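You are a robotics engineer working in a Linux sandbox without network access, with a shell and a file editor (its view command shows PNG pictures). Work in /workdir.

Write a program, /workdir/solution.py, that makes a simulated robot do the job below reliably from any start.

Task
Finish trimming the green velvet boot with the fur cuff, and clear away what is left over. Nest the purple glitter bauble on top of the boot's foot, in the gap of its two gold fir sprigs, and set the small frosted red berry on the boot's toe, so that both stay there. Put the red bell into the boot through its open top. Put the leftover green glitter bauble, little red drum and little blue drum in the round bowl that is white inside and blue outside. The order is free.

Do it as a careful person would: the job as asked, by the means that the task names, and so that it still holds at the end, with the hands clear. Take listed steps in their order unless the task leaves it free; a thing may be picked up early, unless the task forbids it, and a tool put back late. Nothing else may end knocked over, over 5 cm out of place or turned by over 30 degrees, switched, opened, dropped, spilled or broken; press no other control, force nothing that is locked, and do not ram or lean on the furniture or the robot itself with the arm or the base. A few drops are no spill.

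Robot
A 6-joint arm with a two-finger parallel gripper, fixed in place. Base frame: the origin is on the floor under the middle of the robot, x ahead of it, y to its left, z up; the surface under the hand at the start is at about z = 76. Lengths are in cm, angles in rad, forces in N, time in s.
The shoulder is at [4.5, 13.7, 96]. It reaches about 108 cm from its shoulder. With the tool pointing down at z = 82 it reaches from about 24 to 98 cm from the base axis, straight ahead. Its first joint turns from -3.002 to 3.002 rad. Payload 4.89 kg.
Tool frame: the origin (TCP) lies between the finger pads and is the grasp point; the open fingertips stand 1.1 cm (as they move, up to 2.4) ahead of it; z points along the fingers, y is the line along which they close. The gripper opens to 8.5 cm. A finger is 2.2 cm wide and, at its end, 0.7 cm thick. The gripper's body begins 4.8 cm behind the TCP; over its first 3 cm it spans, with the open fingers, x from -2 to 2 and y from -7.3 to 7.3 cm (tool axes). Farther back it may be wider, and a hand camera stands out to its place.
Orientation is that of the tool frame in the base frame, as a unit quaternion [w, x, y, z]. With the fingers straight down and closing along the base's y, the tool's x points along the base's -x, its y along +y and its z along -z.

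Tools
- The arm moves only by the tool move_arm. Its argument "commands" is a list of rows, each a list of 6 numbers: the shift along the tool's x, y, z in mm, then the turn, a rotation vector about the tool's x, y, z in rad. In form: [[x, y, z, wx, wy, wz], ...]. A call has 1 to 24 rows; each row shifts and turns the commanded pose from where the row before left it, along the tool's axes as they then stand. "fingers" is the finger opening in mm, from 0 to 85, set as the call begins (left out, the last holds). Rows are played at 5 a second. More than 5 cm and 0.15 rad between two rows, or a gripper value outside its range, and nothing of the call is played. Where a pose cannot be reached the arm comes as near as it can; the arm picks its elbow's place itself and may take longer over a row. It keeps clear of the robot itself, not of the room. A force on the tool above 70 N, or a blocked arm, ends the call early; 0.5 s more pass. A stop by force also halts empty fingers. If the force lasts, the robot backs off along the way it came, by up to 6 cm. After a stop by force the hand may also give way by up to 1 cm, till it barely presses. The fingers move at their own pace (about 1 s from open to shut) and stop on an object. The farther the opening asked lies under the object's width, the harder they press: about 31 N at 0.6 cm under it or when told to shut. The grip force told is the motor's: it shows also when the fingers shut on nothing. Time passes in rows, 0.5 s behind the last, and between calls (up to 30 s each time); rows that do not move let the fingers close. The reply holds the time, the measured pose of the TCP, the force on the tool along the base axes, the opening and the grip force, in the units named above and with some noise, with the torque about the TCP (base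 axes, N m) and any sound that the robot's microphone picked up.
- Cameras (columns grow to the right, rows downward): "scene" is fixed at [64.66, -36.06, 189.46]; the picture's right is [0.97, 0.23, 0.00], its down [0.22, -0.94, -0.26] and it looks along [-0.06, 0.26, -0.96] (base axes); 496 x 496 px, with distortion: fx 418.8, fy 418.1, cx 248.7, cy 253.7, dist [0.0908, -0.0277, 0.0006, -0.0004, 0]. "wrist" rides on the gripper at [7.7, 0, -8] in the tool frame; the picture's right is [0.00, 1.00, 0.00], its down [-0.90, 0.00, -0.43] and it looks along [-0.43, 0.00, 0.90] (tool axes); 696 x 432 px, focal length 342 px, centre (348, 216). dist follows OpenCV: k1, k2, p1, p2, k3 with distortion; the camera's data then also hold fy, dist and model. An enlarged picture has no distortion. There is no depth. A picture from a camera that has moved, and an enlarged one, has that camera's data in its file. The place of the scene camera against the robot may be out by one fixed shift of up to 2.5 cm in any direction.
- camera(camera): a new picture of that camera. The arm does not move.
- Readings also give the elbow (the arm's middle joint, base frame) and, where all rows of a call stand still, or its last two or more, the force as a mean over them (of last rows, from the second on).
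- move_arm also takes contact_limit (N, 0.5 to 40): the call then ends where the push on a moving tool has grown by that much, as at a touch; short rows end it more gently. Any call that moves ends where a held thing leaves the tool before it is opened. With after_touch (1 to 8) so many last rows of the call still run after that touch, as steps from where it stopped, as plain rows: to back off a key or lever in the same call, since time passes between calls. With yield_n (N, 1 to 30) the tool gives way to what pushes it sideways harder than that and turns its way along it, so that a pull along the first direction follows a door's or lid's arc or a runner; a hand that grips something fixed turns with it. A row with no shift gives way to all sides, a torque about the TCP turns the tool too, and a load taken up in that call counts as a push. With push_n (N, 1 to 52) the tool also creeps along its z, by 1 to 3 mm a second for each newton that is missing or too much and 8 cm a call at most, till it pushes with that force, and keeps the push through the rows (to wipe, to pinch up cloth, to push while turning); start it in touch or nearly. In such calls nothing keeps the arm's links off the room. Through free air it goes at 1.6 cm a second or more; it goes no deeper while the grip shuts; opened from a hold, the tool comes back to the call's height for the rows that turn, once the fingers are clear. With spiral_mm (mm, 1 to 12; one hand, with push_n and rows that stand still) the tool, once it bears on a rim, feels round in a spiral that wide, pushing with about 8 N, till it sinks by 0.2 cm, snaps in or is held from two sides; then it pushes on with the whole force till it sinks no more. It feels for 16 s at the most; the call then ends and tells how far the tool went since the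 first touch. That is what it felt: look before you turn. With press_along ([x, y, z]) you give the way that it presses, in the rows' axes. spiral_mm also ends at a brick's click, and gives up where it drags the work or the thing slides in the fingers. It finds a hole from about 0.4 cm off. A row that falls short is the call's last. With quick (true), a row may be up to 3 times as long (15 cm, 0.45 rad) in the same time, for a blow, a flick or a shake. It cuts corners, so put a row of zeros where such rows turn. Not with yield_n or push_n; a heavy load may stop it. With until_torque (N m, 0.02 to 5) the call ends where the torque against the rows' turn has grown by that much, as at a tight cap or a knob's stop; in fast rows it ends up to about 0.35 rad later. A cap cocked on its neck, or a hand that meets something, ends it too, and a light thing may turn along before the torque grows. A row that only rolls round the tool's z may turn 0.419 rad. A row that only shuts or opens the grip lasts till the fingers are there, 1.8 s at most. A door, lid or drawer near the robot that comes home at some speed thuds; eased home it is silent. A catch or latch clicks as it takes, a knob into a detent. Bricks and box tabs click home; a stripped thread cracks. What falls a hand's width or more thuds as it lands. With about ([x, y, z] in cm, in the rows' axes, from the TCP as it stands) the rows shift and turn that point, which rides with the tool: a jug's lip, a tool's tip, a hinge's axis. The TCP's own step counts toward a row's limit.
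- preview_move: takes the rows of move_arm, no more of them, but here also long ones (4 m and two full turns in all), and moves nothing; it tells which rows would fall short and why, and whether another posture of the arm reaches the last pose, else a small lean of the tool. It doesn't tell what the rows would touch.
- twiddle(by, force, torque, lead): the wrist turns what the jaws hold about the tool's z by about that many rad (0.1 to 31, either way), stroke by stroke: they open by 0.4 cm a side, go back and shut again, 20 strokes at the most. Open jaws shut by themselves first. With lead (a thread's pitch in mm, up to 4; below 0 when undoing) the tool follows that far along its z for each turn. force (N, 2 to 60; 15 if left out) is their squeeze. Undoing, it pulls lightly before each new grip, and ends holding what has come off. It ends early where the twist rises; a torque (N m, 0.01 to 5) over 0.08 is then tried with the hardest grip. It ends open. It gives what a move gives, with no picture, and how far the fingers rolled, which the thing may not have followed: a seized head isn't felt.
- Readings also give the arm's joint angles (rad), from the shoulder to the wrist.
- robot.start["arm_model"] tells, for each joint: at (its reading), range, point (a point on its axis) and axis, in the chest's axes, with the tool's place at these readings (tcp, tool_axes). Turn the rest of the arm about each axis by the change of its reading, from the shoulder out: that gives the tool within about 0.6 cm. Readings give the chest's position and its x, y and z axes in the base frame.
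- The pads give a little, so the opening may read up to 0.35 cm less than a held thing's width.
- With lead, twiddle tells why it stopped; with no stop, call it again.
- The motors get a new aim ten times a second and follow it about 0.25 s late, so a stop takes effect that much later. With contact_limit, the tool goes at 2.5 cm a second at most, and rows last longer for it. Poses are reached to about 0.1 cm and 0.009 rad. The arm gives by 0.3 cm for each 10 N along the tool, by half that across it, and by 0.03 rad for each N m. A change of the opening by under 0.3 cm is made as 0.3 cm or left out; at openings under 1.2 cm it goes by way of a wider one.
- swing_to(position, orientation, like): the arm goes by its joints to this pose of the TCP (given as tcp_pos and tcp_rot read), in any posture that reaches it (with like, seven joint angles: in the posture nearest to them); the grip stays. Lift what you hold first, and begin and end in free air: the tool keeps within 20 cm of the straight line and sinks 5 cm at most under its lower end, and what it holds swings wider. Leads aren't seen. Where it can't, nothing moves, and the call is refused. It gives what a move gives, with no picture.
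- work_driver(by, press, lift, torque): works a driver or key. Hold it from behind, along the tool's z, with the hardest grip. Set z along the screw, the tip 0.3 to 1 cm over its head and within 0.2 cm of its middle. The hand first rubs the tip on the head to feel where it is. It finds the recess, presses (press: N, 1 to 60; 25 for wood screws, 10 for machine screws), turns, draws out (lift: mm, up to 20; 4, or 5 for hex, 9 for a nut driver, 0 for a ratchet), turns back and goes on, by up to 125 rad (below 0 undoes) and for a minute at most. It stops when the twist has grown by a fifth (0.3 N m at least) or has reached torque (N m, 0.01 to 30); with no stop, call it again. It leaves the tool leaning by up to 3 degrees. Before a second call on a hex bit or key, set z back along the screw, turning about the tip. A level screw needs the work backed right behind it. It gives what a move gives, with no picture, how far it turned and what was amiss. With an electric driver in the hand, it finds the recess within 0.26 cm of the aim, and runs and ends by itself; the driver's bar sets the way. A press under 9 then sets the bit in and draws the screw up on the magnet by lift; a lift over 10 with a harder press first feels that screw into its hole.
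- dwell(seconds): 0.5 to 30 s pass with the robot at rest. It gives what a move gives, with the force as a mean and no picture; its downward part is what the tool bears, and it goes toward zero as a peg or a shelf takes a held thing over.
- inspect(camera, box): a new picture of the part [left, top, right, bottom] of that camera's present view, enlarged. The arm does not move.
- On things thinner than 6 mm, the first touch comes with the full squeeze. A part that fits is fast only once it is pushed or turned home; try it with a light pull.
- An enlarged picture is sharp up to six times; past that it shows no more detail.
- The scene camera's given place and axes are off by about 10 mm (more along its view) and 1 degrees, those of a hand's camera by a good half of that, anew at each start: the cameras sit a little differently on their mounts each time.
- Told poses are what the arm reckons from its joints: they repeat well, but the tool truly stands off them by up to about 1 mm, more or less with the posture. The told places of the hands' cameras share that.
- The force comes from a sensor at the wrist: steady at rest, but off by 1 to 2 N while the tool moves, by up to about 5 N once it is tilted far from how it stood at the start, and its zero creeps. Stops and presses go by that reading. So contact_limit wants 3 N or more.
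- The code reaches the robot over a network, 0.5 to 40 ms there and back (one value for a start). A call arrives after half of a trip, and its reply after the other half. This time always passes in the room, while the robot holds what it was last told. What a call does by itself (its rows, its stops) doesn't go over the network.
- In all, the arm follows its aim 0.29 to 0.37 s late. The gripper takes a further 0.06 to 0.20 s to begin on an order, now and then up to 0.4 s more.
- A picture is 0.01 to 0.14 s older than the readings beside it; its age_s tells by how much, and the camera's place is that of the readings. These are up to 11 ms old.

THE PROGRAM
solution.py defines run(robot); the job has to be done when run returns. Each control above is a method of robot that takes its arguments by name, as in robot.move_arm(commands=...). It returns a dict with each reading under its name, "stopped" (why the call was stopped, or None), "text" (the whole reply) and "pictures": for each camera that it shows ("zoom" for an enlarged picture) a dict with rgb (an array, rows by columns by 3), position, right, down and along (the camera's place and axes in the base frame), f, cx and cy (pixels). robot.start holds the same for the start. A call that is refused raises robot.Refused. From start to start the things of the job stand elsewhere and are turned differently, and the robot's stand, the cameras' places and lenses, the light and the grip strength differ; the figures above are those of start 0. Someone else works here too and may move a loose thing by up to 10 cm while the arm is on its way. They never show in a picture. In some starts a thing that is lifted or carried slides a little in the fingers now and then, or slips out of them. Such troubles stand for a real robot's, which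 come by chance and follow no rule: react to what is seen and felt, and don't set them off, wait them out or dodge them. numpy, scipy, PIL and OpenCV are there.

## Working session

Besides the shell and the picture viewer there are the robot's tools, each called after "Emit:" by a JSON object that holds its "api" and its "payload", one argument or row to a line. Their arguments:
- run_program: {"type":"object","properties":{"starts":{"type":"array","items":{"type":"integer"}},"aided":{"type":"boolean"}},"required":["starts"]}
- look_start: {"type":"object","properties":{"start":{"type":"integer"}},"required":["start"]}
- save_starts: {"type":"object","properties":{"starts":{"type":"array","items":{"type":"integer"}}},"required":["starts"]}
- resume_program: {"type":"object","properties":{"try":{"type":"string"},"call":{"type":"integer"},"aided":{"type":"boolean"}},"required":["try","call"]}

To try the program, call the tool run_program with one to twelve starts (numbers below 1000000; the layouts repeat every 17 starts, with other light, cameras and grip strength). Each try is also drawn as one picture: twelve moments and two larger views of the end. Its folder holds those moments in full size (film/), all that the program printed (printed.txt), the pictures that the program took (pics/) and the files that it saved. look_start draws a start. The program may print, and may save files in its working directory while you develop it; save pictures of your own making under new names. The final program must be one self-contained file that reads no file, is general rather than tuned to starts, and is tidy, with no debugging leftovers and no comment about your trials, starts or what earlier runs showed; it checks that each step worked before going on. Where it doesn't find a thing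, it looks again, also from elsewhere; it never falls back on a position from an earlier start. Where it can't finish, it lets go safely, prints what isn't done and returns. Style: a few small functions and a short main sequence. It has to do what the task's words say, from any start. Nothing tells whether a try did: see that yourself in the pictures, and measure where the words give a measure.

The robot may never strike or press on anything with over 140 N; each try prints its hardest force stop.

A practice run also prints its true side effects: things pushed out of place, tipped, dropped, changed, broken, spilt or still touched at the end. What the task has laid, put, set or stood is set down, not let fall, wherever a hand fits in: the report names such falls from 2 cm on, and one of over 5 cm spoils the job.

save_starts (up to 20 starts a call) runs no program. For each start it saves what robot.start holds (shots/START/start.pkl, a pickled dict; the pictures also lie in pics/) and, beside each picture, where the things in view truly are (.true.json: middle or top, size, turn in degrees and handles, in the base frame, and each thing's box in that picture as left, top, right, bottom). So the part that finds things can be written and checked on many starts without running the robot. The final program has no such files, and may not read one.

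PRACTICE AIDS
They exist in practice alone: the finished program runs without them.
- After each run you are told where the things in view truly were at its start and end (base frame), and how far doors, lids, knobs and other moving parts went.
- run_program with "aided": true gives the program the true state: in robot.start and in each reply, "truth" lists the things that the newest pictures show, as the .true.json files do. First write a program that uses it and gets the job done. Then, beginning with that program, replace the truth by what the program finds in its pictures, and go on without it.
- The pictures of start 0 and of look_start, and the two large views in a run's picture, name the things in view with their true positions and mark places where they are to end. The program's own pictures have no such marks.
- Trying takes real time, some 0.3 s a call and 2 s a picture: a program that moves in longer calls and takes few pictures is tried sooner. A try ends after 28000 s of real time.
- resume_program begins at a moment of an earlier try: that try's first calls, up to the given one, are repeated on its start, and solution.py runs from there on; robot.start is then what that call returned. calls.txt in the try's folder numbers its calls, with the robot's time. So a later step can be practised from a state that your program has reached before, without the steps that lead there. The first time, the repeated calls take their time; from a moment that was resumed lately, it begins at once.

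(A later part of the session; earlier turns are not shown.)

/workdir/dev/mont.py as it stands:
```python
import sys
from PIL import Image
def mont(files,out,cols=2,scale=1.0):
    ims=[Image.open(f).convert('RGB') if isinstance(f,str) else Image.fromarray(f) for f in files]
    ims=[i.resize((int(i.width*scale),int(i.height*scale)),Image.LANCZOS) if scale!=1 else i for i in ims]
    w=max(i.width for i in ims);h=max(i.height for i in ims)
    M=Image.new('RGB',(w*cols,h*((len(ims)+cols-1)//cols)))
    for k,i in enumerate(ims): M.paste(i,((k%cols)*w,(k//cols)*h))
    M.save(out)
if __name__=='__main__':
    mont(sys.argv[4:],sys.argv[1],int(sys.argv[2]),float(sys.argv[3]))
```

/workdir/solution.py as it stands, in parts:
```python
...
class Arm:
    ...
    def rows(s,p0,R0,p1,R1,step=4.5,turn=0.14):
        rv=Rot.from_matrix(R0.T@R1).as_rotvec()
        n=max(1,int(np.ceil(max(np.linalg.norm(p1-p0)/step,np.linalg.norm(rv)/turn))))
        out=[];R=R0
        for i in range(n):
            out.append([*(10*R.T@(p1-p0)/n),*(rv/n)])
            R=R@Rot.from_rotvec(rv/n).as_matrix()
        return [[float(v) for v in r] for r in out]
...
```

View /workdir/view/a.png

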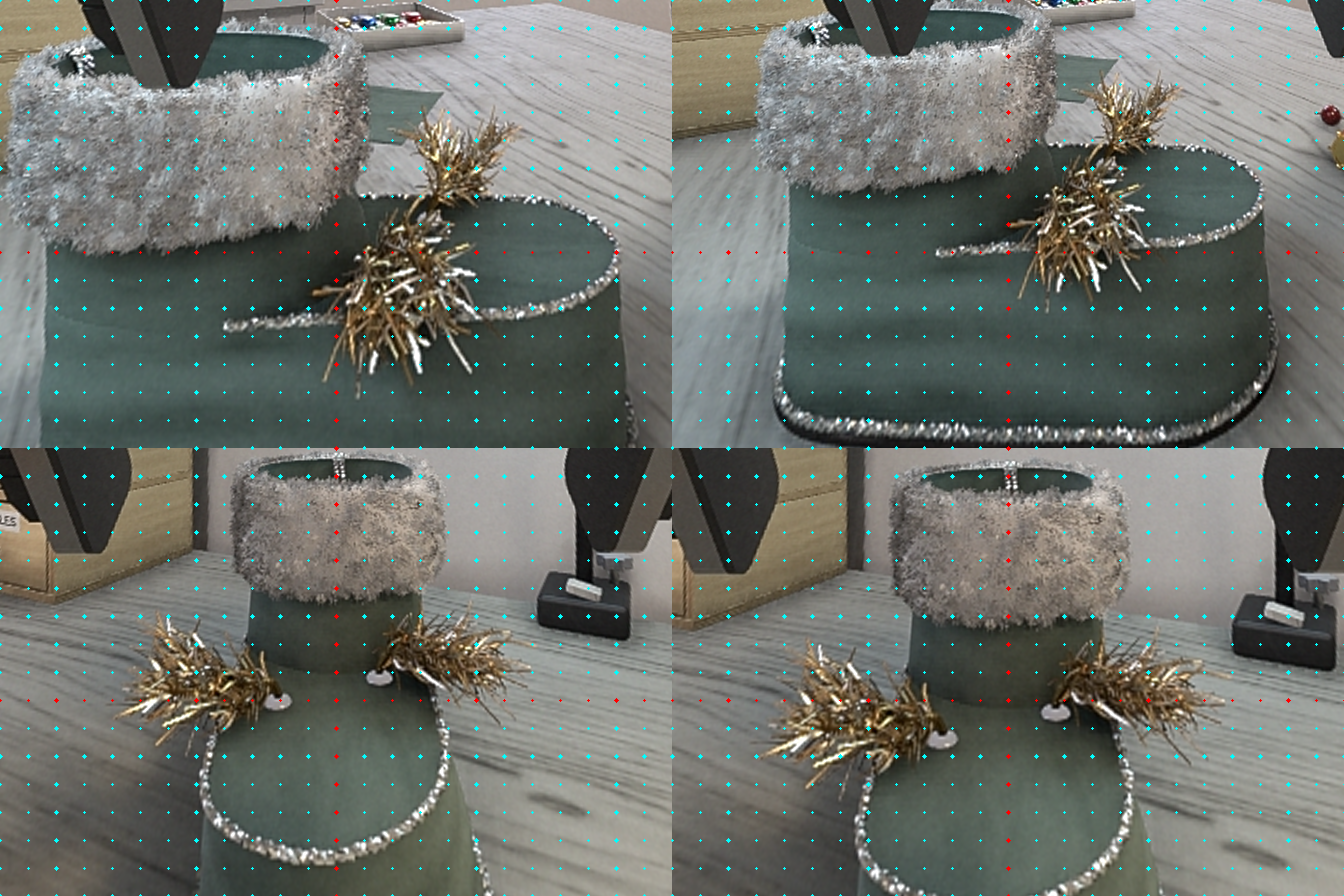

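```bash
cd /workdir && cat > dev/motion.py <<'EOF'
import numpy as np, cv2, pickle, time
from scipy.spatial.transform import Rotation as Rot

TABLE=76.0
UP=np.array([0,0,1.])
AXIS=np.array([6.,0,96])
def wrap(a): return (a+np.pi)%(2*np.pi)-np.pi
def spin(a): return Rot.from_euler('z',a).as_matrix()
def heading(v): return np.arctan2(v[1],v[0])
def pointing(yaw, lean=0.0, towards=0.0):
    ax=np.array([np.sin(towards),-np.cos(towards),0])
    return Rot.from_rotvec(ax*lean).as_matrix()@spin(yaw)@np.diag([-1.,1,-1])
def posture(p,R):
    w=p-24.2*R[:,2]-AXIS
    q1=heading(w)-np.arcsin(min(1,13.35/np.hypot(*w[:2])))
    n=np.array([-np.sin(q1),np.cos(q1),0])
    a=np.cross(n,R[:,2]); a/=np.linalg.norm(a)
    return q1,np.linalg.norm(w+10*a-13.35*n),np.arctan2(-a@R[:,1],a@R[:,0])
def reachable(p,R):
    q1,s,q6=posture(p,R)
    return s<80.7 and abs(q6)<2.9
def tip(w): return 1.1+min(1.3,np.sqrt(5.71**2-(w/2-0.49)**2)-4.3)

class Arm:
    def __init__(s,robot):
        s.robot=robot; s.r=robot.start
    def pose(s):
        w,x,y,z=s.r['tcp_rot']
        return np.array(s.r['tcp_pos'],float), Rot.from_quat([x,y,z,w]).as_matrix()
    def follow(s,poses,step=4.5,rest=0,**kw):
        p0,R0=s.pose(); rows=[]
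        for p1,R1 in poses:
            rv=Rot.from_matrix(R0.T@R1).as_rotvec()
            n=max(1,int(np.ceil(max(np.linalg.norm(p1-p0)/step,np.linalg.norm(rv)/0.14))))
            for i in range(n):
                R=R0@Rot.from_rotvec(rv*i/n).as_matrix()
                rows.append([*map(float,10*R.T@(p1-p0)/n),*map(float,rv/n)])
            p0,R0=p1,R1
        rows+=[[0.]*6]*rest
        for i in range(0,len(rows),24):
            s.r=s.robot.move_arm(commands=rows[i:i+24],**kw)
            if s.r['stopped']: print('STOP',s.r['stopped'],s.r['tcp_pos'],s.r['ft_force']); return False
        e=np.linalg.norm(s.pose()[0]-p0)
        if e>0.25: print('short by',e,s.r['text'])
        return True
    def go(s,p,R,**kw): return s.follow([(np.array(p,float),R)],**kw)
    def grip(s,w,n=3):
        s.r=s.robot.move_arm(commands=[[0.]*6]*n,fingers=float(w*10)); print('grip',w,s.r['opening'],s.r['gripper_force'],s.r['ft_force'],s.r['time'])
    def travel(s,p,R,**kw):
        def polar(p,R):
            d=p-AXIS; az=heading(d)
            lean=Rot.align_vectors([R[:,2]],[-UP])[0]
            yaw=heading(-lean.inv().apply(R[:,0]))
            q1=posture(p,R)[0]
            return np.array([az,np.hypot(*d[:2]),p[2],q1+wrap(yaw-q1),*(spin(-az)@lean.as_rotvec())])
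        a,b=polar(*s.pose()),polar(np.array(p,float),R)
        n=int(np.ceil(max(abs(b-a)*[max(a[1],b[1]),1,1,30,30,30,30])/3.2))+1
        poses=[]
        for t in np.linspace(0,1,n+1)[1:]:
            az,r,z,yaw,*lean=a+(b-a)*t
            poses.append((np.array([AXIS[0]+r*np.cos(az),r*np.sin(az),z]),Rot.from_rotvec(spin(az)@lean).as_matrix()@pointing(yaw)))
        return s.follow(poses,**kw)
EOF
cat dev/motion.py > solution.py; cat >> solution.py <<'EOF'

def run(robot):
    a=Arm(robot)
    TT=robot.start['truth']
    T={t['name']:t for t in TT}
    b=T['velvet boot ornament']; c=np.array(b['centre']); yaw=np.radians(b['yaw'])
    B=lambda u,v,z: np.r_[(c+spin(yaw)@[u,v,0])[:2],z]
    def snap(name,cam='wrist',box=None):
        r=robot.camera(camera=cam) if box is None else robot.inspect(camera=cam,box=box)
        print(name,[(t['name'],t['centre'],t['yaw'],t.get('tilt'),t.get('foot_top_z')) for t in r['truth'] if name in t['name']])
    def best(p,y):
        return min([pointing(y),pointing(y+np.pi)],key=lambda R:abs(posture(p,R)[2]))
    def pick(name,p,R,w,tipz,sq=0.0):
        q=np.r_[p[:2],tipz+tip(w)]
        a.travel(np.r_[p[:2],96],R,fingers=10*(w+2.4)); a.go(q+2*UP,R); a.go(q,R,contact_limit=6); snap(name)
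        a.grip(sq); snap(name); a.go(np.r_[p[:2],96],R); print(a.r['opening'],a.r['ft_force']); snap(name)
    def place(name,p,R,w,lim=4):
        a.travel(np.r_[p[:2],96],R); a.go(p+1.5*UP,R); snap(name); a.go(p,R,step=0.2,contact_limit=lim); print(a.r['tcp_pos'],a.r['ft_force']); snap(name)
        a.grip(a.r['opening']+w); snap(name); a.go(a.pose()[0]+3*UP,R,step=0.6); a.go(np.r_[p[:2],96],R); snap(name)
    t=T['bell ornament']; p=np.array(t['centre'])
    pick('bell',p,best(p,np.radians(t['yaw'])),3.3,76.6)
    p=B(-4.9,-0.15,86.5); place('bell',p,best(p,yaw+np.pi/2),0.8,5)
    bowl=np.array(T['cereal bowl']['centre'])
    drums=[t for t in TT if 'drum' in t['name']]; bb=[t for t in TT if 'bauble' in t['name']]
    for k,t in enumerate(drums+bb[1:]):
        p=np.array(t['centre']); y=np.radians(t['yaw'])+(np.pi/2 if k==0 else 0)
        pick(t['name'],p,best(p,y),2.5,76.5)
        p=np.r_[bowl[:2]+[(k-1)*2.0,0],79.0]; place(t['name'],p,pointing(0),0.8)
    t=bb[0]; y=np.radians(t['yaw']); p=np.array(t['centre'])
    pick('bauble',p,best(p,y),3,76.8)
    p=B(4.1,0.2,82.6+2.4); place('bauble',p,pointing(yaw+np.pi),0.6,3)
    t=T['frosted craft berry']; y=np.radians(t['yaw']); p=np.array(t['centre'])
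    pick('berry',p,best(p,y),1.6,76.3)
    p=B(7.6,-0.4,82.1+2.4); place('berry',p,pointing(yaw+np.pi),0.6,3)
    robot.dwell(seconds=10); snap('b')
EOF
```

```text
(no output)
```

Emit:
{"api": "run_program", "payload": {
  "starts": [4],
  "aided": true
}}

```text
start 4: the program crashed; ended at 137 s after 110 calls; force stops 0; side effects: none; picture: runs/003_start4/film.png
truly, at the start (base frame, cm): glitter bauble middle [31.1, 2.3, 77.5], turned -21.0 degrees; gap between the sprigs top [82.0, 2.6, 82.0], turned -154.0 degrees; frosted craft berry middle [57.6, 13.3, 76.8], turned -126.0 degrees; boot toe top [79.1, 1.8, 82.0], turned -154.0 degrees; bell ornament middle [67.8, -8.3, 77.7], turned -14.0 degrees; velvet boot ornament middle [85.6, 4.6, 82.6], turned -154.0 degrees; drum ornament middle [61.6, 8.1, 77.3], turned 156.0 degrees; cereal bowl middle [34.0, -26.4, 78.7], turned -63.0 degrees; drum ornament middle [54.5, 2.1, 77.3], turned 112.0 degrees; glitter bauble middle [45.2, -3.9, 77.5], turned 70.0 degrees
truly, at the end (base frame, cm): gap between the sprigs top [82.0, 2.6, 82.0], turned -154.0 degrees; frosted craft berry middle [78.6, 1.7, 82.8], turned -154.0 degrees; boot toe top [79.1, 1.8, 82.0], turned -154.0 degrees; bell ornament middle [88.8, 8.4, 78.2], turned -71.0 degrees; velvet boot ornament middle [85.6, 4.6, 82.6], turned -154.0 degrees; drum ornament middle [31.2, -26.3, 78.3], turned 88.0 degrees; cereal bowl middle [33.7, -26.4, 78.7], turned -64.0 degrees; drum ornament middle [33.7, -26.5, 78.1], turned 178.0 degrees; glitter bauble middle [36.2, -26.5, 78.9], turned -174.0 degrees; gold fir sprig middle [79.5, 6.4, 83.4], turned -154.0 degrees; gold fir sprig middle [84.7, 0.1, 83.6], turned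 -154.0 degrees; wooden star middle [76.5, -15.4, 76.5], turned -158.0 degrees; wooden star middle [72.2, -19.4, 76.5], turned -170.0 degrees; fill light switch middle [108.3, -3.1, 78.8], turned to 12.0 degrees (shut -12.0, open 12.0); hot glue stick middle [69.7, -30.7, 83.4], turned 11.0 degrees; glue gun middle [70.8, -30.5, 80.0], turned 11.0 degrees
truly, parts that move: glue gun switch turns from -12 (shut) to 12 (open) degrees: 12 at the start, 12 to 12 on the way, 12 at the end; glue gun trigger turns from 0 (shut) to 20 (open) degrees: -0 at the start, -0 to -0 on the way, -0 at the end; fill light switch turns from -12 (shut) to 12 (open) degrees: 12 at the start, 12 to 12 on the way, 12 at the end; drums drawer slides from 0 (shut) to 115 (open) mm: 0 at the start, 0 to 0 on the way, 0 at the end
uble', [36.2, -26.5, 78.9], -174.0, 72, [76.7, 81.2])]
grip 0.0 0.0 27.6 [0.0, -0.1, 0.2] 94.1
bauble [('glitter bauble', [31.1, 2.3, 77.5], -21.0, 0, [76.0, 79.0]), ('glitter bauble', [36.2, -26.5, 78.9], -174.0, 72, [76.7, 81.2])]
0.0 [0.4, -0.1, -0.2]
bauble [('glitter bauble', [31.1, 2.3, 77.5], -21.0, 0, [76.0, 79.0]), ('glitter bauble', [36.2, -26.5, 78.9], -174.0, 72, [76.7, 81.2])]
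bauble [('glitter bauble', [31.1, 2.3, 77.5], -21.0, 0, [76.0, 79.0]), ('glitter bauble', [36.2, -26.5, 78.9], -174.0, 72, [76.7, 81.2])]
[82.05, 2.64, 84.96] [0.4, -0.5, 0.0]
bauble [('glitter bauble', [31.1, 2.3, 77.5], -21.0, 0, [76.0, 79.0]), ('glitter bauble', [36.2, -26.5, 78.9], -174.0, 72, [76.7, 81.2])]
grip 0.6 0.6 0.0 [0.5, -0.4, -0.1] 104.5
bauble [('glitter bauble', [31.1, 2.3, 77.5], -21.0, 0, [76.0, 79.0]), ('glitter bauble', [36.2, -26.5, 78.9], -174.0, 72, [76.7, 81.2])]
bauble [('glitter bauble', [31.1, 2.3, 77.5], -21.0, 0, [76.0, 79.0]), ('glitter bauble', [36.2, -26.5, 78.9], -174.0, 72, [76.7, 81.2])]
berry [('frosted craft berry', [57.6, 13.3, 76.8], -126.0, 0, [76.0, 77.6])]
grip 0.0 1.64 38.0 [0.2, -0.4, 0.4] 114.5
berry [('frosted craft berry', [57.6, 13.3, 76.8], -126.0, 1, [76.0, 77.6])]
1.64 [0.3, -0.4, 0.0]
berry [('frosted craft berry', [57.5, 13.3, 94.1], -126.0, 0, [93.3, 94.9])]
berry [('frosted craft berry', [78.7, 1.7, 84.2], -154.0, 0, [83.4, 84.9])]
STOP stopped in row 8: the force on the tool changed by as much as was asked; the commanded pose now lies on the row's line, as far along as the tool got [78.58, 1.67, 84.63] [0.4, -0.2, 0.5]
[78.58, 1.67, 84.63] [0.4, -0.2, 0.5]
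berry [('frosted craft berry', [78.6, 1.7, 82.8], -154.0, 0, [82.0, 83.6])]
grip 2.2399999999999998 2.28 0.1 [0.3, -0.1, 0.3] 123.3
berry [('frosted craft berry', [78.6, 1.7, 82.8], -154.0, 0, [82.0, 83.6])]
berry [('frosted craft berry', [78.6, 1.7, 82.8], -154.0, 0, [82.0, 83.6])]
Traceback (most recent call last):
  File "solution.py", line 97, in run
    robot.dwell(seconds=10); snap('b')
                             ~~~~^^^^^
  File "solution.py", line 72, in snap
    print(name,[(t['name'],t['centre'],t['yaw'],t.get('tilt'),t.get('foot_top_z')) for t in r['truth'] if name in t['name']])
                           ~^^^^^^^^^^
KeyError: 'centre'
```

```bash
cd /workdir && head -c 7000 runs/003_start4/printed.txt | cut -c1-330; ls runs/003_start4/pics | grep png | tr '\n' ' '
```

```text
bell [('bell ornament', [67.8, -8.3, 77.7], -14.0, 1, [76.0, 79.5])]
grip 0.0 2.44 37.7 [-0.1, 0.1, 1.2] 7.3
bell [('bell ornament', [67.1, -8.2, 77.7], -13.0, 1, [76.0, 79.5])]
2.44 [-0.1, -0.6, 0.0]
bell [('bell ornament', [67.1, -8.1, 94.7], -13.0, 1, [92.9, 96.5])]
bell [('bell ornament', [89.6, 7.5, 86.7], -64.0, 1, [84.9, 88.5])]
STOP stopped in row 8: the force on the tool changed by as much as was asked; the commanded pose now lies on the row's line, as far along as the tool got [89.99, 6.86, 86.89] [0.2, -0.6, 1.0]
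[89.99, 6.86, 86.89] [0.2, -0.6, 1.0]
bell [('bell ornament', [89.7, 7.4, 85.6], -63.0, 2, [83.8, 87.4])]
grip 3.24 3.28 0.1 [-1.2, -0.3, 2.6] 16.7
bell [('bell ornament', [88.8, 8.3, 78.2], -71.0, 1, [76.4, 80.0])]
bell [('bell ornament', [88.8, 8.4, 78.2], -71.0, 1, [76.4, 80.0])]
drum ornament [('drum ornament', [61.6, 8.1, 77.3], 156.0, 0, [76.0, 78.5]), ('drum ornament', [54.5, 2.1, 77.3], 112.0, 0, [76.0, 78.5])]
grip 0.0 2.16 37.8 [-0.3, -0.1, 0.4] 29.4
drum ornament [('drum ornament', [61.6, 8.1, 77.3], 156.0, 0, [76.0, 78.5]), ('drum ornament', [54.5, 2.1, 77.3], 112.0, 0, [76.0, 78.5])]
2.16 [-0.2, 0.2, 0.0]
drum ornament [('drum ornament', [61.5, 8.1, 94.3], 156.0, 0, [93.0, 95.6]), ('drum ornament', [54.5, 2.1, 77.3], 112.0, 0, [76.0, 78.5])]
short by 0.27964262908218923 time: 35.1
tcp_pos: [32.15, -26.54, 96.19]
tcp_rot: [-0.002, 0.0, 1.0, -0.003]
ft_force: [0.7, -0.1, 0.4]
torque: [0.03, 0.1, 0.0]
opening: 2.16
gripper_force: 38.3
joint angles: [-1.157, -0.255, 0.0, 2.269, 2.016, 1.576, -1.159]
elbow: [2.3, 10.09, 137.08]
joints allow a turn about the tool's z of: [4.189, -1.745]
chest position: [0.0, -0.0, 96.01]
chest axes: [[1.0, 0.0, 0.0], [0.0, 1.0, 0.0], [0.0, 0.0, 1.0]]
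drum ornament [('drum ornament', [32.1, -26.3, 78.9], 90.0, 0, [77.6, 80.1]), ('drum ornament', [54.5, 2.1, 77.3], 112.0, 0, [76.0, 78.5])]
STOP stopped in row 6: the force on the tool changed by as much as was asked; the commanded pose now lies on the row's line, as far along as the tool got [32.06, -26.41, 79.75] [0.8, -0.2, 1.0]
[32.06, -26.41, 79.75] [0.8, -0.2, 1.0]
drum ornament [('drum ornament', [32.1, -26.4, 78.1], 90.0, 0, [76.8, 79.4]), ('drum ornament', [54.5, 2.1, 77.3], 112.0, 0, [76.0, 78.5])]
grip 2.96 2.92 0.1 [1.4, -1.1, 2.7] 40.0
drum ornament [('drum ornament', [32.0, -26.4, 78.1], 90.0, 0, [76.8, 79.3]), ('drum ornament', [54.5, 2.1, 77.3], 112.0, 0, [76.0, 78.5])]
drum ornament [('drum ornament', [32.0, -26.4, 78.1], 90.0, 0, [76.8, 79.3]), ('drum ornament', [54.5, 2.1, 77.3], 112.0, 0, [76.0, 78.5])]
drum ornament [('drum ornament', [32.0, -26.4, 78.1], 90.0, 0, [76.8, 79.3]), ('drum ornament', [54.5, 2.1, 77.3], 112.0, 0, [76.0, 78.5])]
grip 0.0 2.92 37.5 [-0.3, -0.3, 0.9] 51.0
drum ornament [('drum ornament', [32.0, -26.4, 78.1], 90.0, 0, [76.8, 79.3]), ('drum ornament', [54.5, 2.1, 77.3], 112.0, 0, [76.0, 78.5])]
2.92 [0.1, -0.4, -0.1]
drum ornament [('drum ornament', [32.0, -26.4, 78.1], 90.0, 0, [76.8, 79.3]), ('drum ornament', [54.5, 2.1, 94.2], 112.0, 0, [92.9, 95.5])]
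drum ornament [('drum ornament', [31.5, -26.4, 78.1], 90.0, 3, [76.8, 79.4]), ('drum ornament', [34.0, -26.4, 78.8], 180.0, 0, [77.6, 80.1])]
STOP stopped in row 6: the force on the tool changed by as much as was asked; the commanded pose now lies on the row's line, as far along as the tool got [34.07, -26.45, 79.74] [0.1, -0.5, 1.0]
[34.07, -26.45, 79.74] [0.1, -0.5, 1.0]
drum ornament [('drum ornament', [31.5, -26.4, 78.1], 90.0, 2, [76.8, 79.4]), ('drum ornament', [34.0, -26.4, 78.1], 180.0, 0, [76.8, 79.3])]
grip 3.7199999999999998 3.76 0.1 [0.0, -0.5, 0.6] 60.9
drum ornament [('drum ornament', [31.5, -26.4, 78.1], 90.0, 0, [76.8, 79.3]), ('drum ornament', [34.1, -26.4, 78.1], 180.0, 0, [76.8, 79.3])]
drum ornament [('drum ornament', [31.5, -26.4, 78.1], 90.0, 0, [76.8, 79.3]), ('drum ornament', [34.1, -26.4, 78.1], 180.0, 0, [76.8, 79.3])]
glitter bauble [('glitter bauble', [31.1, 2.3, 77.5], -21.0, 0, [76.0, 79.0]), ('glitter bauble', [45.2, -3.9, 77.5], 70.0, 0, [76.0, 79.0])]
grip 0.0 2.96 37.9 [0.3, -0.2, 1.2] 73.2
glitter bauble [('glitter bauble', [31.1, 2.3, 77.5], -21.0, 0, [76.0, 79.0]), ('glitter bauble', [45.2, -3.9, 77.5], 70.0, 0, [76.0, 79.0])]
2.96 [-0.2, -0.2, 0.0]
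glitter bauble [('glitter bauble', [31.1, 2.3, 77.5], -21.0, 0, [76.0, 79.0]), ('glitter bauble', [45.2, -3.9, 94.6], 70.0, 0, [93.1, 96.1])]
glitter bauble [('glitter bauble', [31.1, 2.3, 77.5], -21.0, 0, [76.0, 79.0]), ('glitter bauble', [36.2, -26.3, 79.6], -180.0, 44, [77.2, 81.9])]
STOP stopped in row 5: the force on the tool changed by as much as was asked; the commanded pose now lies on the row's line, as far along as the tool got [35.99, -26.37, 80.18] [-0.4, 0.0, 0.9]
[35.99, -26.37, 80.18] [-0.4, 0.0, 0.9]
glitter bauble [('glitter bauble', [31.1, 2.3, 77.5], -21.0, 0, [76.0, 79.0]), ('glitter bauble', [36.2, -26.4, 79.2], -180.0, 60, [76.8, 81.5])]
grip 3.76 3.72 0.1 [-0.5, 0.2, 1.5] 83.8
glitter bauble [('glitter bauble', [31.1, 2.3, 77.5], -21.0, 0, [76.0, 79.0]), ('glitter bauble', [36.2, -26.5, 78.9], -174.0, 72, [76.7, 81.2])]
glitter bauble [('glitter bauble', [31.1, 2.3, 77.5], -21.0, 0, [76.0, 79.0]), ('glitter bauble', [36.2, -26.5, 78.9], -174.0, 72, [76.7, 81.2])]
short by 0.8388682852510264 time: 91.2
tcp_pos: [31.08, 2.42, 82.03]
tcp_rot: [-0.001, 0.18, 0.984, 0.002]
ft_force: [0.1, -0.4, 0.4]
torque: [0.04, 0.01, 0.01]
opening: 5.44
gripper_force: 0.1
joint angles: [-0.469, -0.339, 0.0, 2.773, 2.431, 1.567, -0.108]
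elbow: [-6.29, 6.99, 136.1]
out of reach, approached as far as the arm can: row 4 (row 4: the arm would meet the robot's body; short by 0.8 cm and 0.0 rad)
joints allow a turn about the tool's z of: [3.142, -2.967]
chest position: [0.01, -0.0, 96.01]
chest axes: [[1.0, 0.0, -0.0001], [0.0, 1.0, 0.0], [0.0001, 0.0, 1.0]]
short by 2.8136453223531945 time: 92.0
tcp_pos: [31.07, 2.44, 82.01]
tcp_rot: [-0.001, 0.18, 0.984, 0.002]
ft_force: [0.1, -0.2, 0.4]
torque: [0.02, 0.02, 0.01]
opening: 5.44
gripper_force: 0.1
joint angles: [-0.469, -0.339, 0.0, 2.775, 2.433, 1.567, -0.106]
elbow: [-6.29, 6.99, 136.1]
out of reach, approached as far as the arm can: row 1 (row 1: the arm would meet the robot's body; short by 2.8 cm and 0.0 rad)
joints allow a turn about the tool's z of: [3.142, -2.967]
chest position: [0.0, -0.0, 96.01]
chest axes: [[1.0, 0.0, 0.0], [0.0, 1.0, 0.0], [0.0, 0.0, 1.0]]
bauble [('glitter bauble', [31.1, 2.3, 77.5], -21.0, 0, [76.0, 79.0]), ('glitter bauble', [36.2, -26.5, 78.9], -174.0, 72, [76.7, 81.2])]
grip 0.0 0.0 27.6 [0.0, -0.1, 0.2] 94.1
bauble [('glitter bauble', [31.1, 2.3, 77.5], -21.0, 0, [76.0, 79.0]), ('glitter bauble', [36.2, -26.5, 78.9], -174.0, 72, [76.7, 81.2])]
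0.0 [0.4, -0.1, -0.2]
bauble [('glitter bauble', [31.1, 2.3, 77.5], -21.0, 0, [76.0, 79.0]), ('glitter bauble', [36.2, -26.5, 78.9], -174.0, 72, [76.7, 81.2])]
bauble [('glitter bauble', [31.1, 2.3, 77.5], -21.0, 0, [76.0, 79.0]), ('glitter bauble', [36.2, -26.5, 
000_scene.png 000_wrist.png 005_wrist.png 007_wrist.png 009_wrist.png 013_wrist.png 015_wrist.png 018_wrist.png 021_wrist.png 026_wrist.png 028_wrist.png 031_wrist.png 035_wrist.png 037_wrist.png 039_wrist.png 043_wrist.png 048_wrist.png 050_wrist.png 052_wrist.png 056_wrist.png 058_wrist.png 060_wrist.png 064_wrist.png 069_wrist.png 071_wrist.png 074_wrist.png 078_wrist.png 080_wrist.png 082_wrist.png 086_wrist.png 091_wrist.png 093_wrist.png 095_wrist.png 099_wrist.png 101_wrist.png 103_wrist.png 107_wrist.png 112_wrist.png 114_wrist.png 116_wrist.png 120_wrist.png 122_wrist.png 124_wrist.png 128_wrist.png 131_wrist.png 
```

View /workdir/runs/003_start4/film.png

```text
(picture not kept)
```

```bash
cd /workdir/runs/003_start4/pics && python3 ../../../dev/mont.py ../../../view/a.png 3 0.7 005_wrist.png 009_wrist.png 015_wrist.png 021_wrist.png 031_wrist.png 074_wrist.png 080_wrist.png 086_wrist.png 112_wrist.png 116_wrist.png 122_wrist.png 128_wrist.png
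cd /workdir; cat dev/motion.py > solution.py; cat >> solution.py <<'EOF'

def run(robot):
    a=Arm(robot)
    a.travel(np.array([45,0,96.]),pointing(0))
    def prev(poses):
        p0,R0=a.pose(); rows=[]
        for p1,R1 in poses:
            rows.append([*map(float,10*R0.T@(p1-p0)),*map(float,Rot.from_matrix(R0.T@R1).as_rotvec())]); p0,R0=p1,R1
        return robot.preview_move(commands=rows)
    r=prev([(np.array([45,0,90.]),pointing(0))]); print(r)
    r=prev([(np.array([28,0,96.]),pointing(0)),(np.array([28,0,79.]),pointing(0))]); print(r)
    for az in (0,-0.9,0.8):
      for yaw in (0,-1.5,1.2,2.2):
        for lean in (0,0.15,0.3):
            out=[]
            for rad in (22,24,26,28,30):
                p=AXIS*[1,1,0]+[rad*np.cos(az),rad*np.sin(az),78.7]; R=pointing(az+yaw,lean,az+np.pi)
                t=prev([(np.array([45,0,96.]),R),(p+17*UP,R),(p,R)])['text']
                out.append(('X' if 'short' in t else '.')+'%.0f'%posture(p,R)[1])
            print(az,yaw,lean,out)
    for rad in (90,91,92,92.5):
        p=np.array([6+rad,0,82]); R=pointing(0)
        print(rad,posture(p,R)[1],prev([(p+[-10,0,10],R),(p,R)])['text'])
    a.travel(np.array([62,0,100.]),pointing(0,1.3,0)); 
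    for w in (8.5,3.5,1.6):
        a.grip(w); robot.inspect(camera='scene',box=[120,150,360,390])
    a.travel(np.array([62,0,100.]),pointing(0,1.3,0)@spin(np.pi/2)); robot.inspect(camera='scene',box=[120,150,360,390])
EOF
```

```text
(no output)
```

View /workdir/view/a.png

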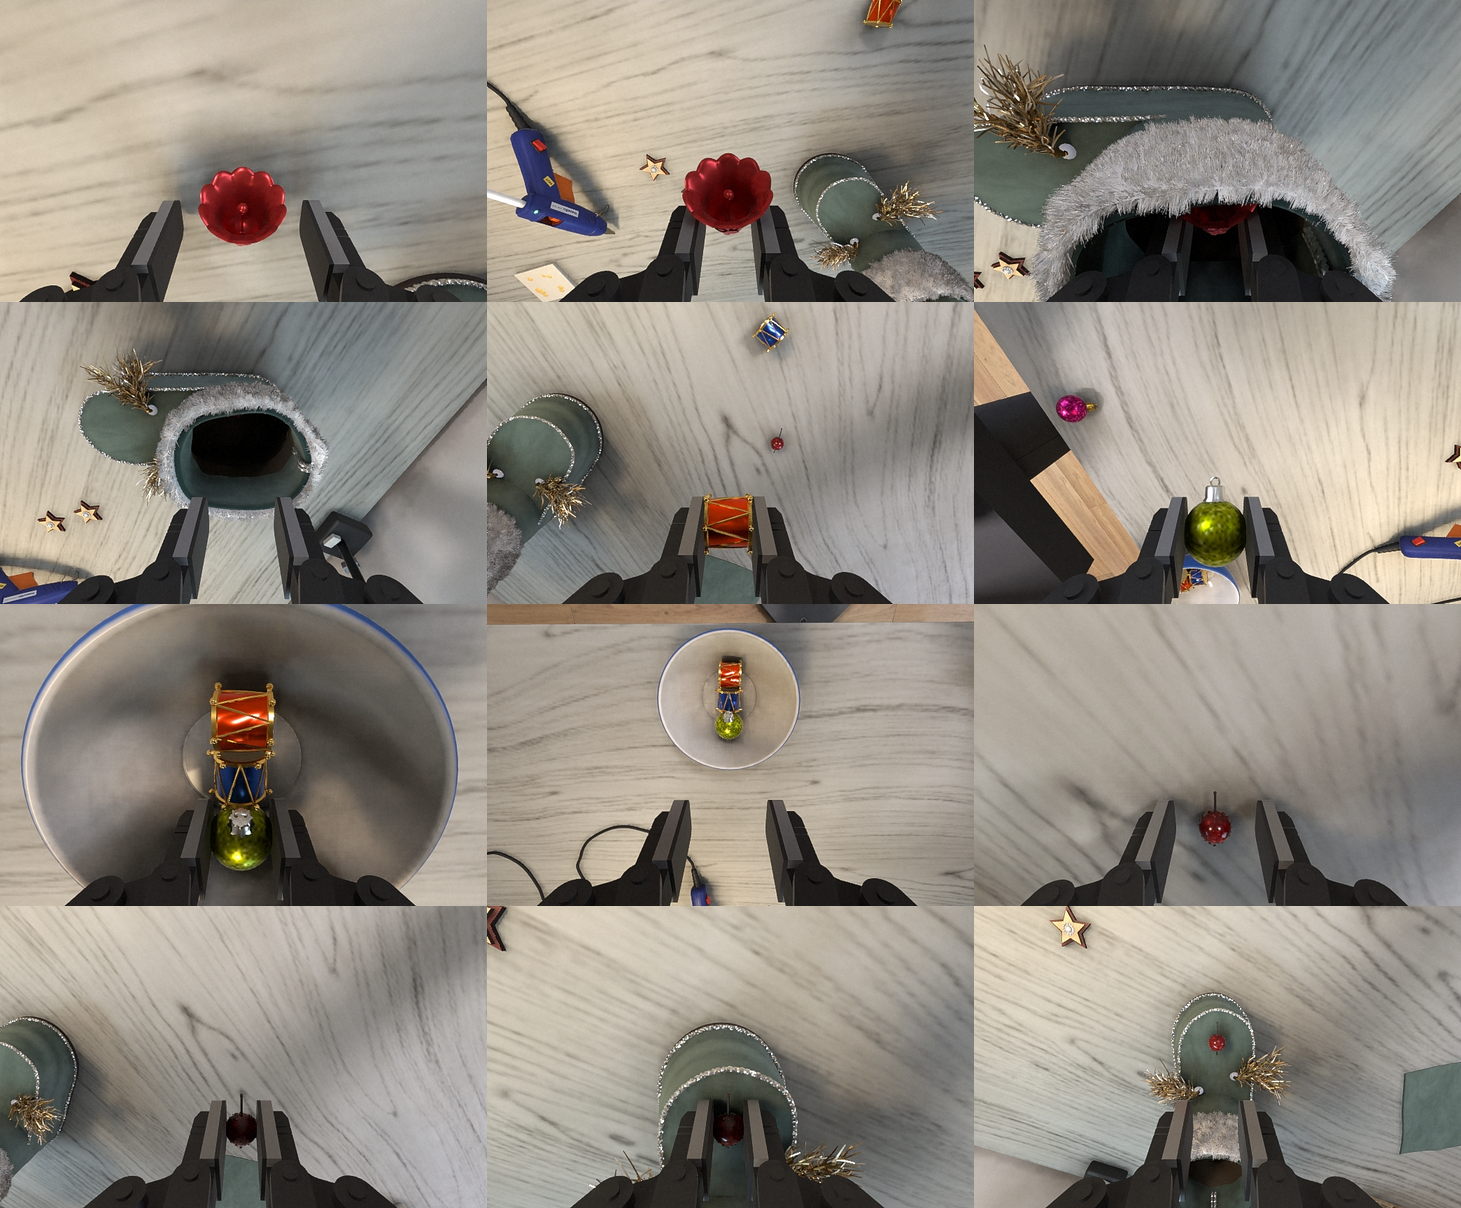

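Emit:
{"api": "run_program", "payload": {
  "starts": [4],
  "aided": true
}}

```text
start 4: the program ran to its end; ended at 15 s after 196 calls; force stops 0; side effects: none; picture: runs/004_start4/film.png
truly, at the start (base frame, cm): glitter bauble middle [31.1, 2.3, 77.5], turned -21.0 degrees; gap between the sprigs top [82.0, 2.6, 82.0], turned -154.0 degrees; frosted craft berry middle [57.6, 13.3, 76.8], turned -126.0 degrees; boot toe top [79.1, 1.8, 82.0], turned -154.0 degrees; bell ornament middle [67.8, -8.3, 77.7], turned -14.0 degrees; velvet boot ornament middle [85.6, 4.6, 82.6], turned -154.0 degrees; drum ornament middle [61.6, 8.1, 77.3], turned 156.0 degrees; cereal bowl middle [34.0, -26.4, 78.7], turned -63.0 degrees; drum ornament middle [54.5, 2.1, 77.3], turned 112.0 degrees; glitter bauble middle [45.2, -3.9, 77.5], turned 70.0 degrees
truly, at the end (base frame, cm): gap between the sprigs top [82.0, 2.6, 82.0], turned -154.0 degrees; frosted craft berry middle [57.6, 13.3, 76.8], turned -126.0 degrees; boot toe top [79.1, 1.8, 82.0], turned -154.0 degrees; bell ornament middle [67.8, -8.3, 77.7], turned -14.0 degrees; velvet boot ornament middle [85.6, 4.6, 82.6], turned -154.0 degrees; drum ornament middle [61.6, 8.1, 77.3], turned 156.0 degrees; cereal bowl middle [34.0, -26.4, 78.7], turned -63.0 degrees; drum ornament middle [54.5, 2.1, 77.3], turned 112.0 degrees; glitter bauble middle [45.2, -3.9, 77.5], turned 70.0 degrees; gold fir sprig middle [79.5, 6.3, 83.4], turned -154.0 degrees; gold fir sprig middle [84.7, 0.1, 83.6], turned -154.0 degrees; wooden star middle [76.5, -15.4, 76.5], turned -158.0 degrees; wooden star middle [72.2, -19.4, 76.5], turned -170.0 degrees; hot glue stick middle [69.7, -30.7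, 83.4], turned 11.0 degrees; glue gun middle [70.8, -30.5, 80.0], turned 11.0 degrees
truly, parts that move: glue gun switch turns from -12 (shut) to 12 (open) degrees: 12 at the start, 12 to 12 on the way, 12 at the end
-12.0, 12.0]}, {'name': 'hot glue stick', 'centre': [69.7, -30.7, 83.4], 'size': [10.0, 0.7, 0.7], 'yaw': 11.0, 'tilt': 30, 'foot_top_z': [80.7, 86.2]}, {'name': 'gold fir sprig', 'centre': [84.7, 0.1, 83.6], 'size': [4.2, 5.3, 3.6], 'yaw': -154.0, 'tilt': 0, 'foot_top_z': [81.8, 85.4]}], 'pictures': {}}
0 0 0 ['X10', 'X12', 'X14', '.16', '.18']
0 0 0.15 ['X14', '.16', '.18', '.20', '.22']
0 0 0.3 ['.18', '.20', '.22', '.24', '.26']
0 -1.5 0 ['X10', 'X12', 'X14', '.16', '.18']
0 -1.5 0.15 ['X14', '.16', '.18', '.20', '.22']
0 -1.5 0.3 ['.18', '.20', '.22', '.24', '.26']
0 1.2 0 ['X10', 'X12', 'X14', '.16', '.18']
0 1.2 0.15 ['X14', '.16', '.18', '.20', '.22']
0 1.2 0.3 ['.18', '.20', '.22', '.24', '.26']
0 2.2 0 ['X10', 'X12', 'X14', '.16', '.18']
0 2.2 0.15 ['X14', '.16', '.18', '.20', '.22']
0 2.2 0.3 ['.18', '.20', '.22', '.24', '.26']
-0.9 0 0 ['X10', 'X12', 'X14', '.16', '.18']
-0.9 0 0.15 ['X14', 'X16', '.18', '.20', '.22']
-0.9 0 0.3 ['X18', 'X20', '.22', '.24', '.26']
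-0.9 -1.5 0 ['X10', 'X12', 'X14', '.16', '.18']
-0.9 -1.5 0.15 ['X14', '.16', '.18', '.20', '.22']
-0.9 -1.5 0.3 ['X18', '.20', '.22', '.24', '.26']
-0.9 1.2 0 ['X10', 'X12', 'X14', '.16', '.18']
-0.9 1.2 0.15 ['X14', '.16', '.18', '.20', '.22']
-0.9 1.2 0.3 ['.18', '.20', '.22', '.24', '.26']
-0.9 2.2 0 ['X10', 'X12', 'X14', '.16', '.18']
-0.9 2.2 0.15 ['X14', 'X16', '.18', '.20', '.22']
-0.9 2.2 0.3 ['X18', 'X20', '.22', '.24', '.26']
0.8 0 0 ['X10', 'X12', 'X14', '.16', '.18']
0.8 0 0.15 ['X14', '.16', '.18', '.20', '.22']
0.8 0 0.3 ['.18', '.20', '.22', '.24', '.26']
0.8 -1.5 0 ['X10', 'X12', 'X14', '.16', '.18']
0.8 -1.5 0.15 ['X14', '.16', '.18', '.20', '.22']
0.8 -1.5 0.3 ['.18', '.20', '.22', '.24', '.26']
0.8 1.2 0 ['X10', 'X12', 'X14', '.16', '.18']
0.8 1.2 0.15 ['X14', '.16', '.18', '.20', '.22']
0.8 1.2 0.3 ['.18', '.20', '.22', '.24', '.26']
0.8 2.2 0 ['X10', 'X12', 'X14', 'X16', 'X18']
0.8 2.2 0.15 ['X14', 'X16', 'X18', 'X20', 'X22']
0.8 2.2 0.3 ['X18', 'X20', 'X22', 'X24', 'X26']
90 79.66009127909072 every row is in reach
91 80.66293396188942 every row is in reach
92 81.66573685272986 every row is in reach
92.5 82.16712352352182 would fall short: row 2 (row 2: joint 3 at its end (1 is at the shoulder); short by 0.5 cm and 0.0 rad; no clear posture reaches the last pose from here; it does with the tool turned by [0.0, -0.262, 0.0] rad about the base axes)
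grip 8.5 8.52 0.1 [0.2, -2.4, 4.9] 7.7
grip 3.5 3.48 0.1 [0.5, -2.5, 4.9] 9.8
grip 1.6 1.6 0.1 [0.3, -2.4, 4.9] 11.4
```

```bash
cd /workdir/runs/004_start4/ && head -c 1200 printed.txt; echo; ls pics; python3 ../../dev/mont.py ../../view/a.png 2 1.2 pics/*zoom.png; cat pics/*zoom.json
```

```text
{'stopped': None, 'text': 'every row is in reach', 'every row is in reach': '', 'truth': [{'name': 'glitter bauble', 'centre': [31.1, 2.3, 77.5], 'size': [3.7, 3.0, 3.0], 'yaw': -21.0, 'tilt': 0, 'foot_top_z': [76.0, 79.0]}, {'name': 'gap between the sprigs', 'top': [82.0, 2.6, 82.0], 'size': [3.2, 3.2], 'yaw': -154.0}, {'name': 'frosted craft berry', 'centre': [57.6, 13.3, 76.8], 'size': [3.2, 1.6, 1.6], 'yaw': -126.0, 'tilt': 0, 'foot_top_z': [76.0, 77.6]}, {'name': 'boot toe', 'top': [79.1, 1.8, 82.0], 'size': [4.8, 5.2], 'yaw': -154.0}, {'name': 'bell ornament', 'centre': [67.8, -8.3, 77.7], 'size': [4.2, 3.8, 3.5], 'yaw': -14.0, 'tilt': 1, 'foot_top_z': [76.0, 79.5]}, {'name': 'velvet boot ornament', 'centre': [85.6, 4.6, 82.6], 'size': [21.0, 9.8, 13.2], 'yaw': -154.0, 'tilt': 0, 'foot_top_z': [76.0, 89.2]}, {'name': 'drum ornament', 'centre': [61.6, 8.1, 77.3], 'size': [2.2, 2.9, 2.5], 'yaw': 156.0, 'tilt': 0, 'foot_top_z': [76.0, 78.5]}, {'name': 'cereal bowl', 'centre': [34.0, -26.4, 78.7], 'size': [13.0, 12.8, 5.5], 'yaw': -63.0, 'tilt': 0, 'foot_top_z': [76.0, 81.5]}, {'name': 'drum ornament', 'centre': [54.5, 2.1, 77.3], 'size': [2.2, 2.9, 2.5], 'yaw': 112.0, 'tilt': 0,
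000_scene.json
000_scene.png
000_wrist.json
000_wrist.png
191_zoom.json
191_zoom.png
193_zoom.json
193_zoom.png
195_zoom.json
195_zoom.png
198_zoom.json
198_zoom.png
{"position": [63.27, -21.75, 184.94], "right": [0.9849, 0.1731, 0.0], "down": [0.1705, -0.9702, -0.172], "along": [-0.0298, 0.1694, -0.9851], "f": 1103.0, "cx": 265.6, "cy": 214.7, "age_s": 0.096}{"position": [63.27, -21.75, 184.94], "right": [0.9849, 0.1731, 0.0], "down": [0.1705, -0.9702, -0.172], "along": [-0.0298, 0.1694, -0.9851], "f": 1103.0, "cx": 265.6, "cy": 214.7, "age_s": 0.075}{"position": [63.27, -21.75, 184.94], "right": [0.9849, 0.1731, 0.0], "down": [0.1705, -0.9702, -0.172], "along": [-0.0298, 0.1694, -0.9851], "f": 1103.0, "cx": 265.6, "cy": 214.7, "age_s": 0.119}{"position": [63.27, -21.75, 184.94], "right": [0.9849, 0.1731, 0.0], "down": [0.1705, -0.9702, -0.172], "along": [-0.0298, 0.1694, -0.9851], "f": 1103.0, "cx": 265.6, "cy": 214.7, "age_s": 0.113}
```

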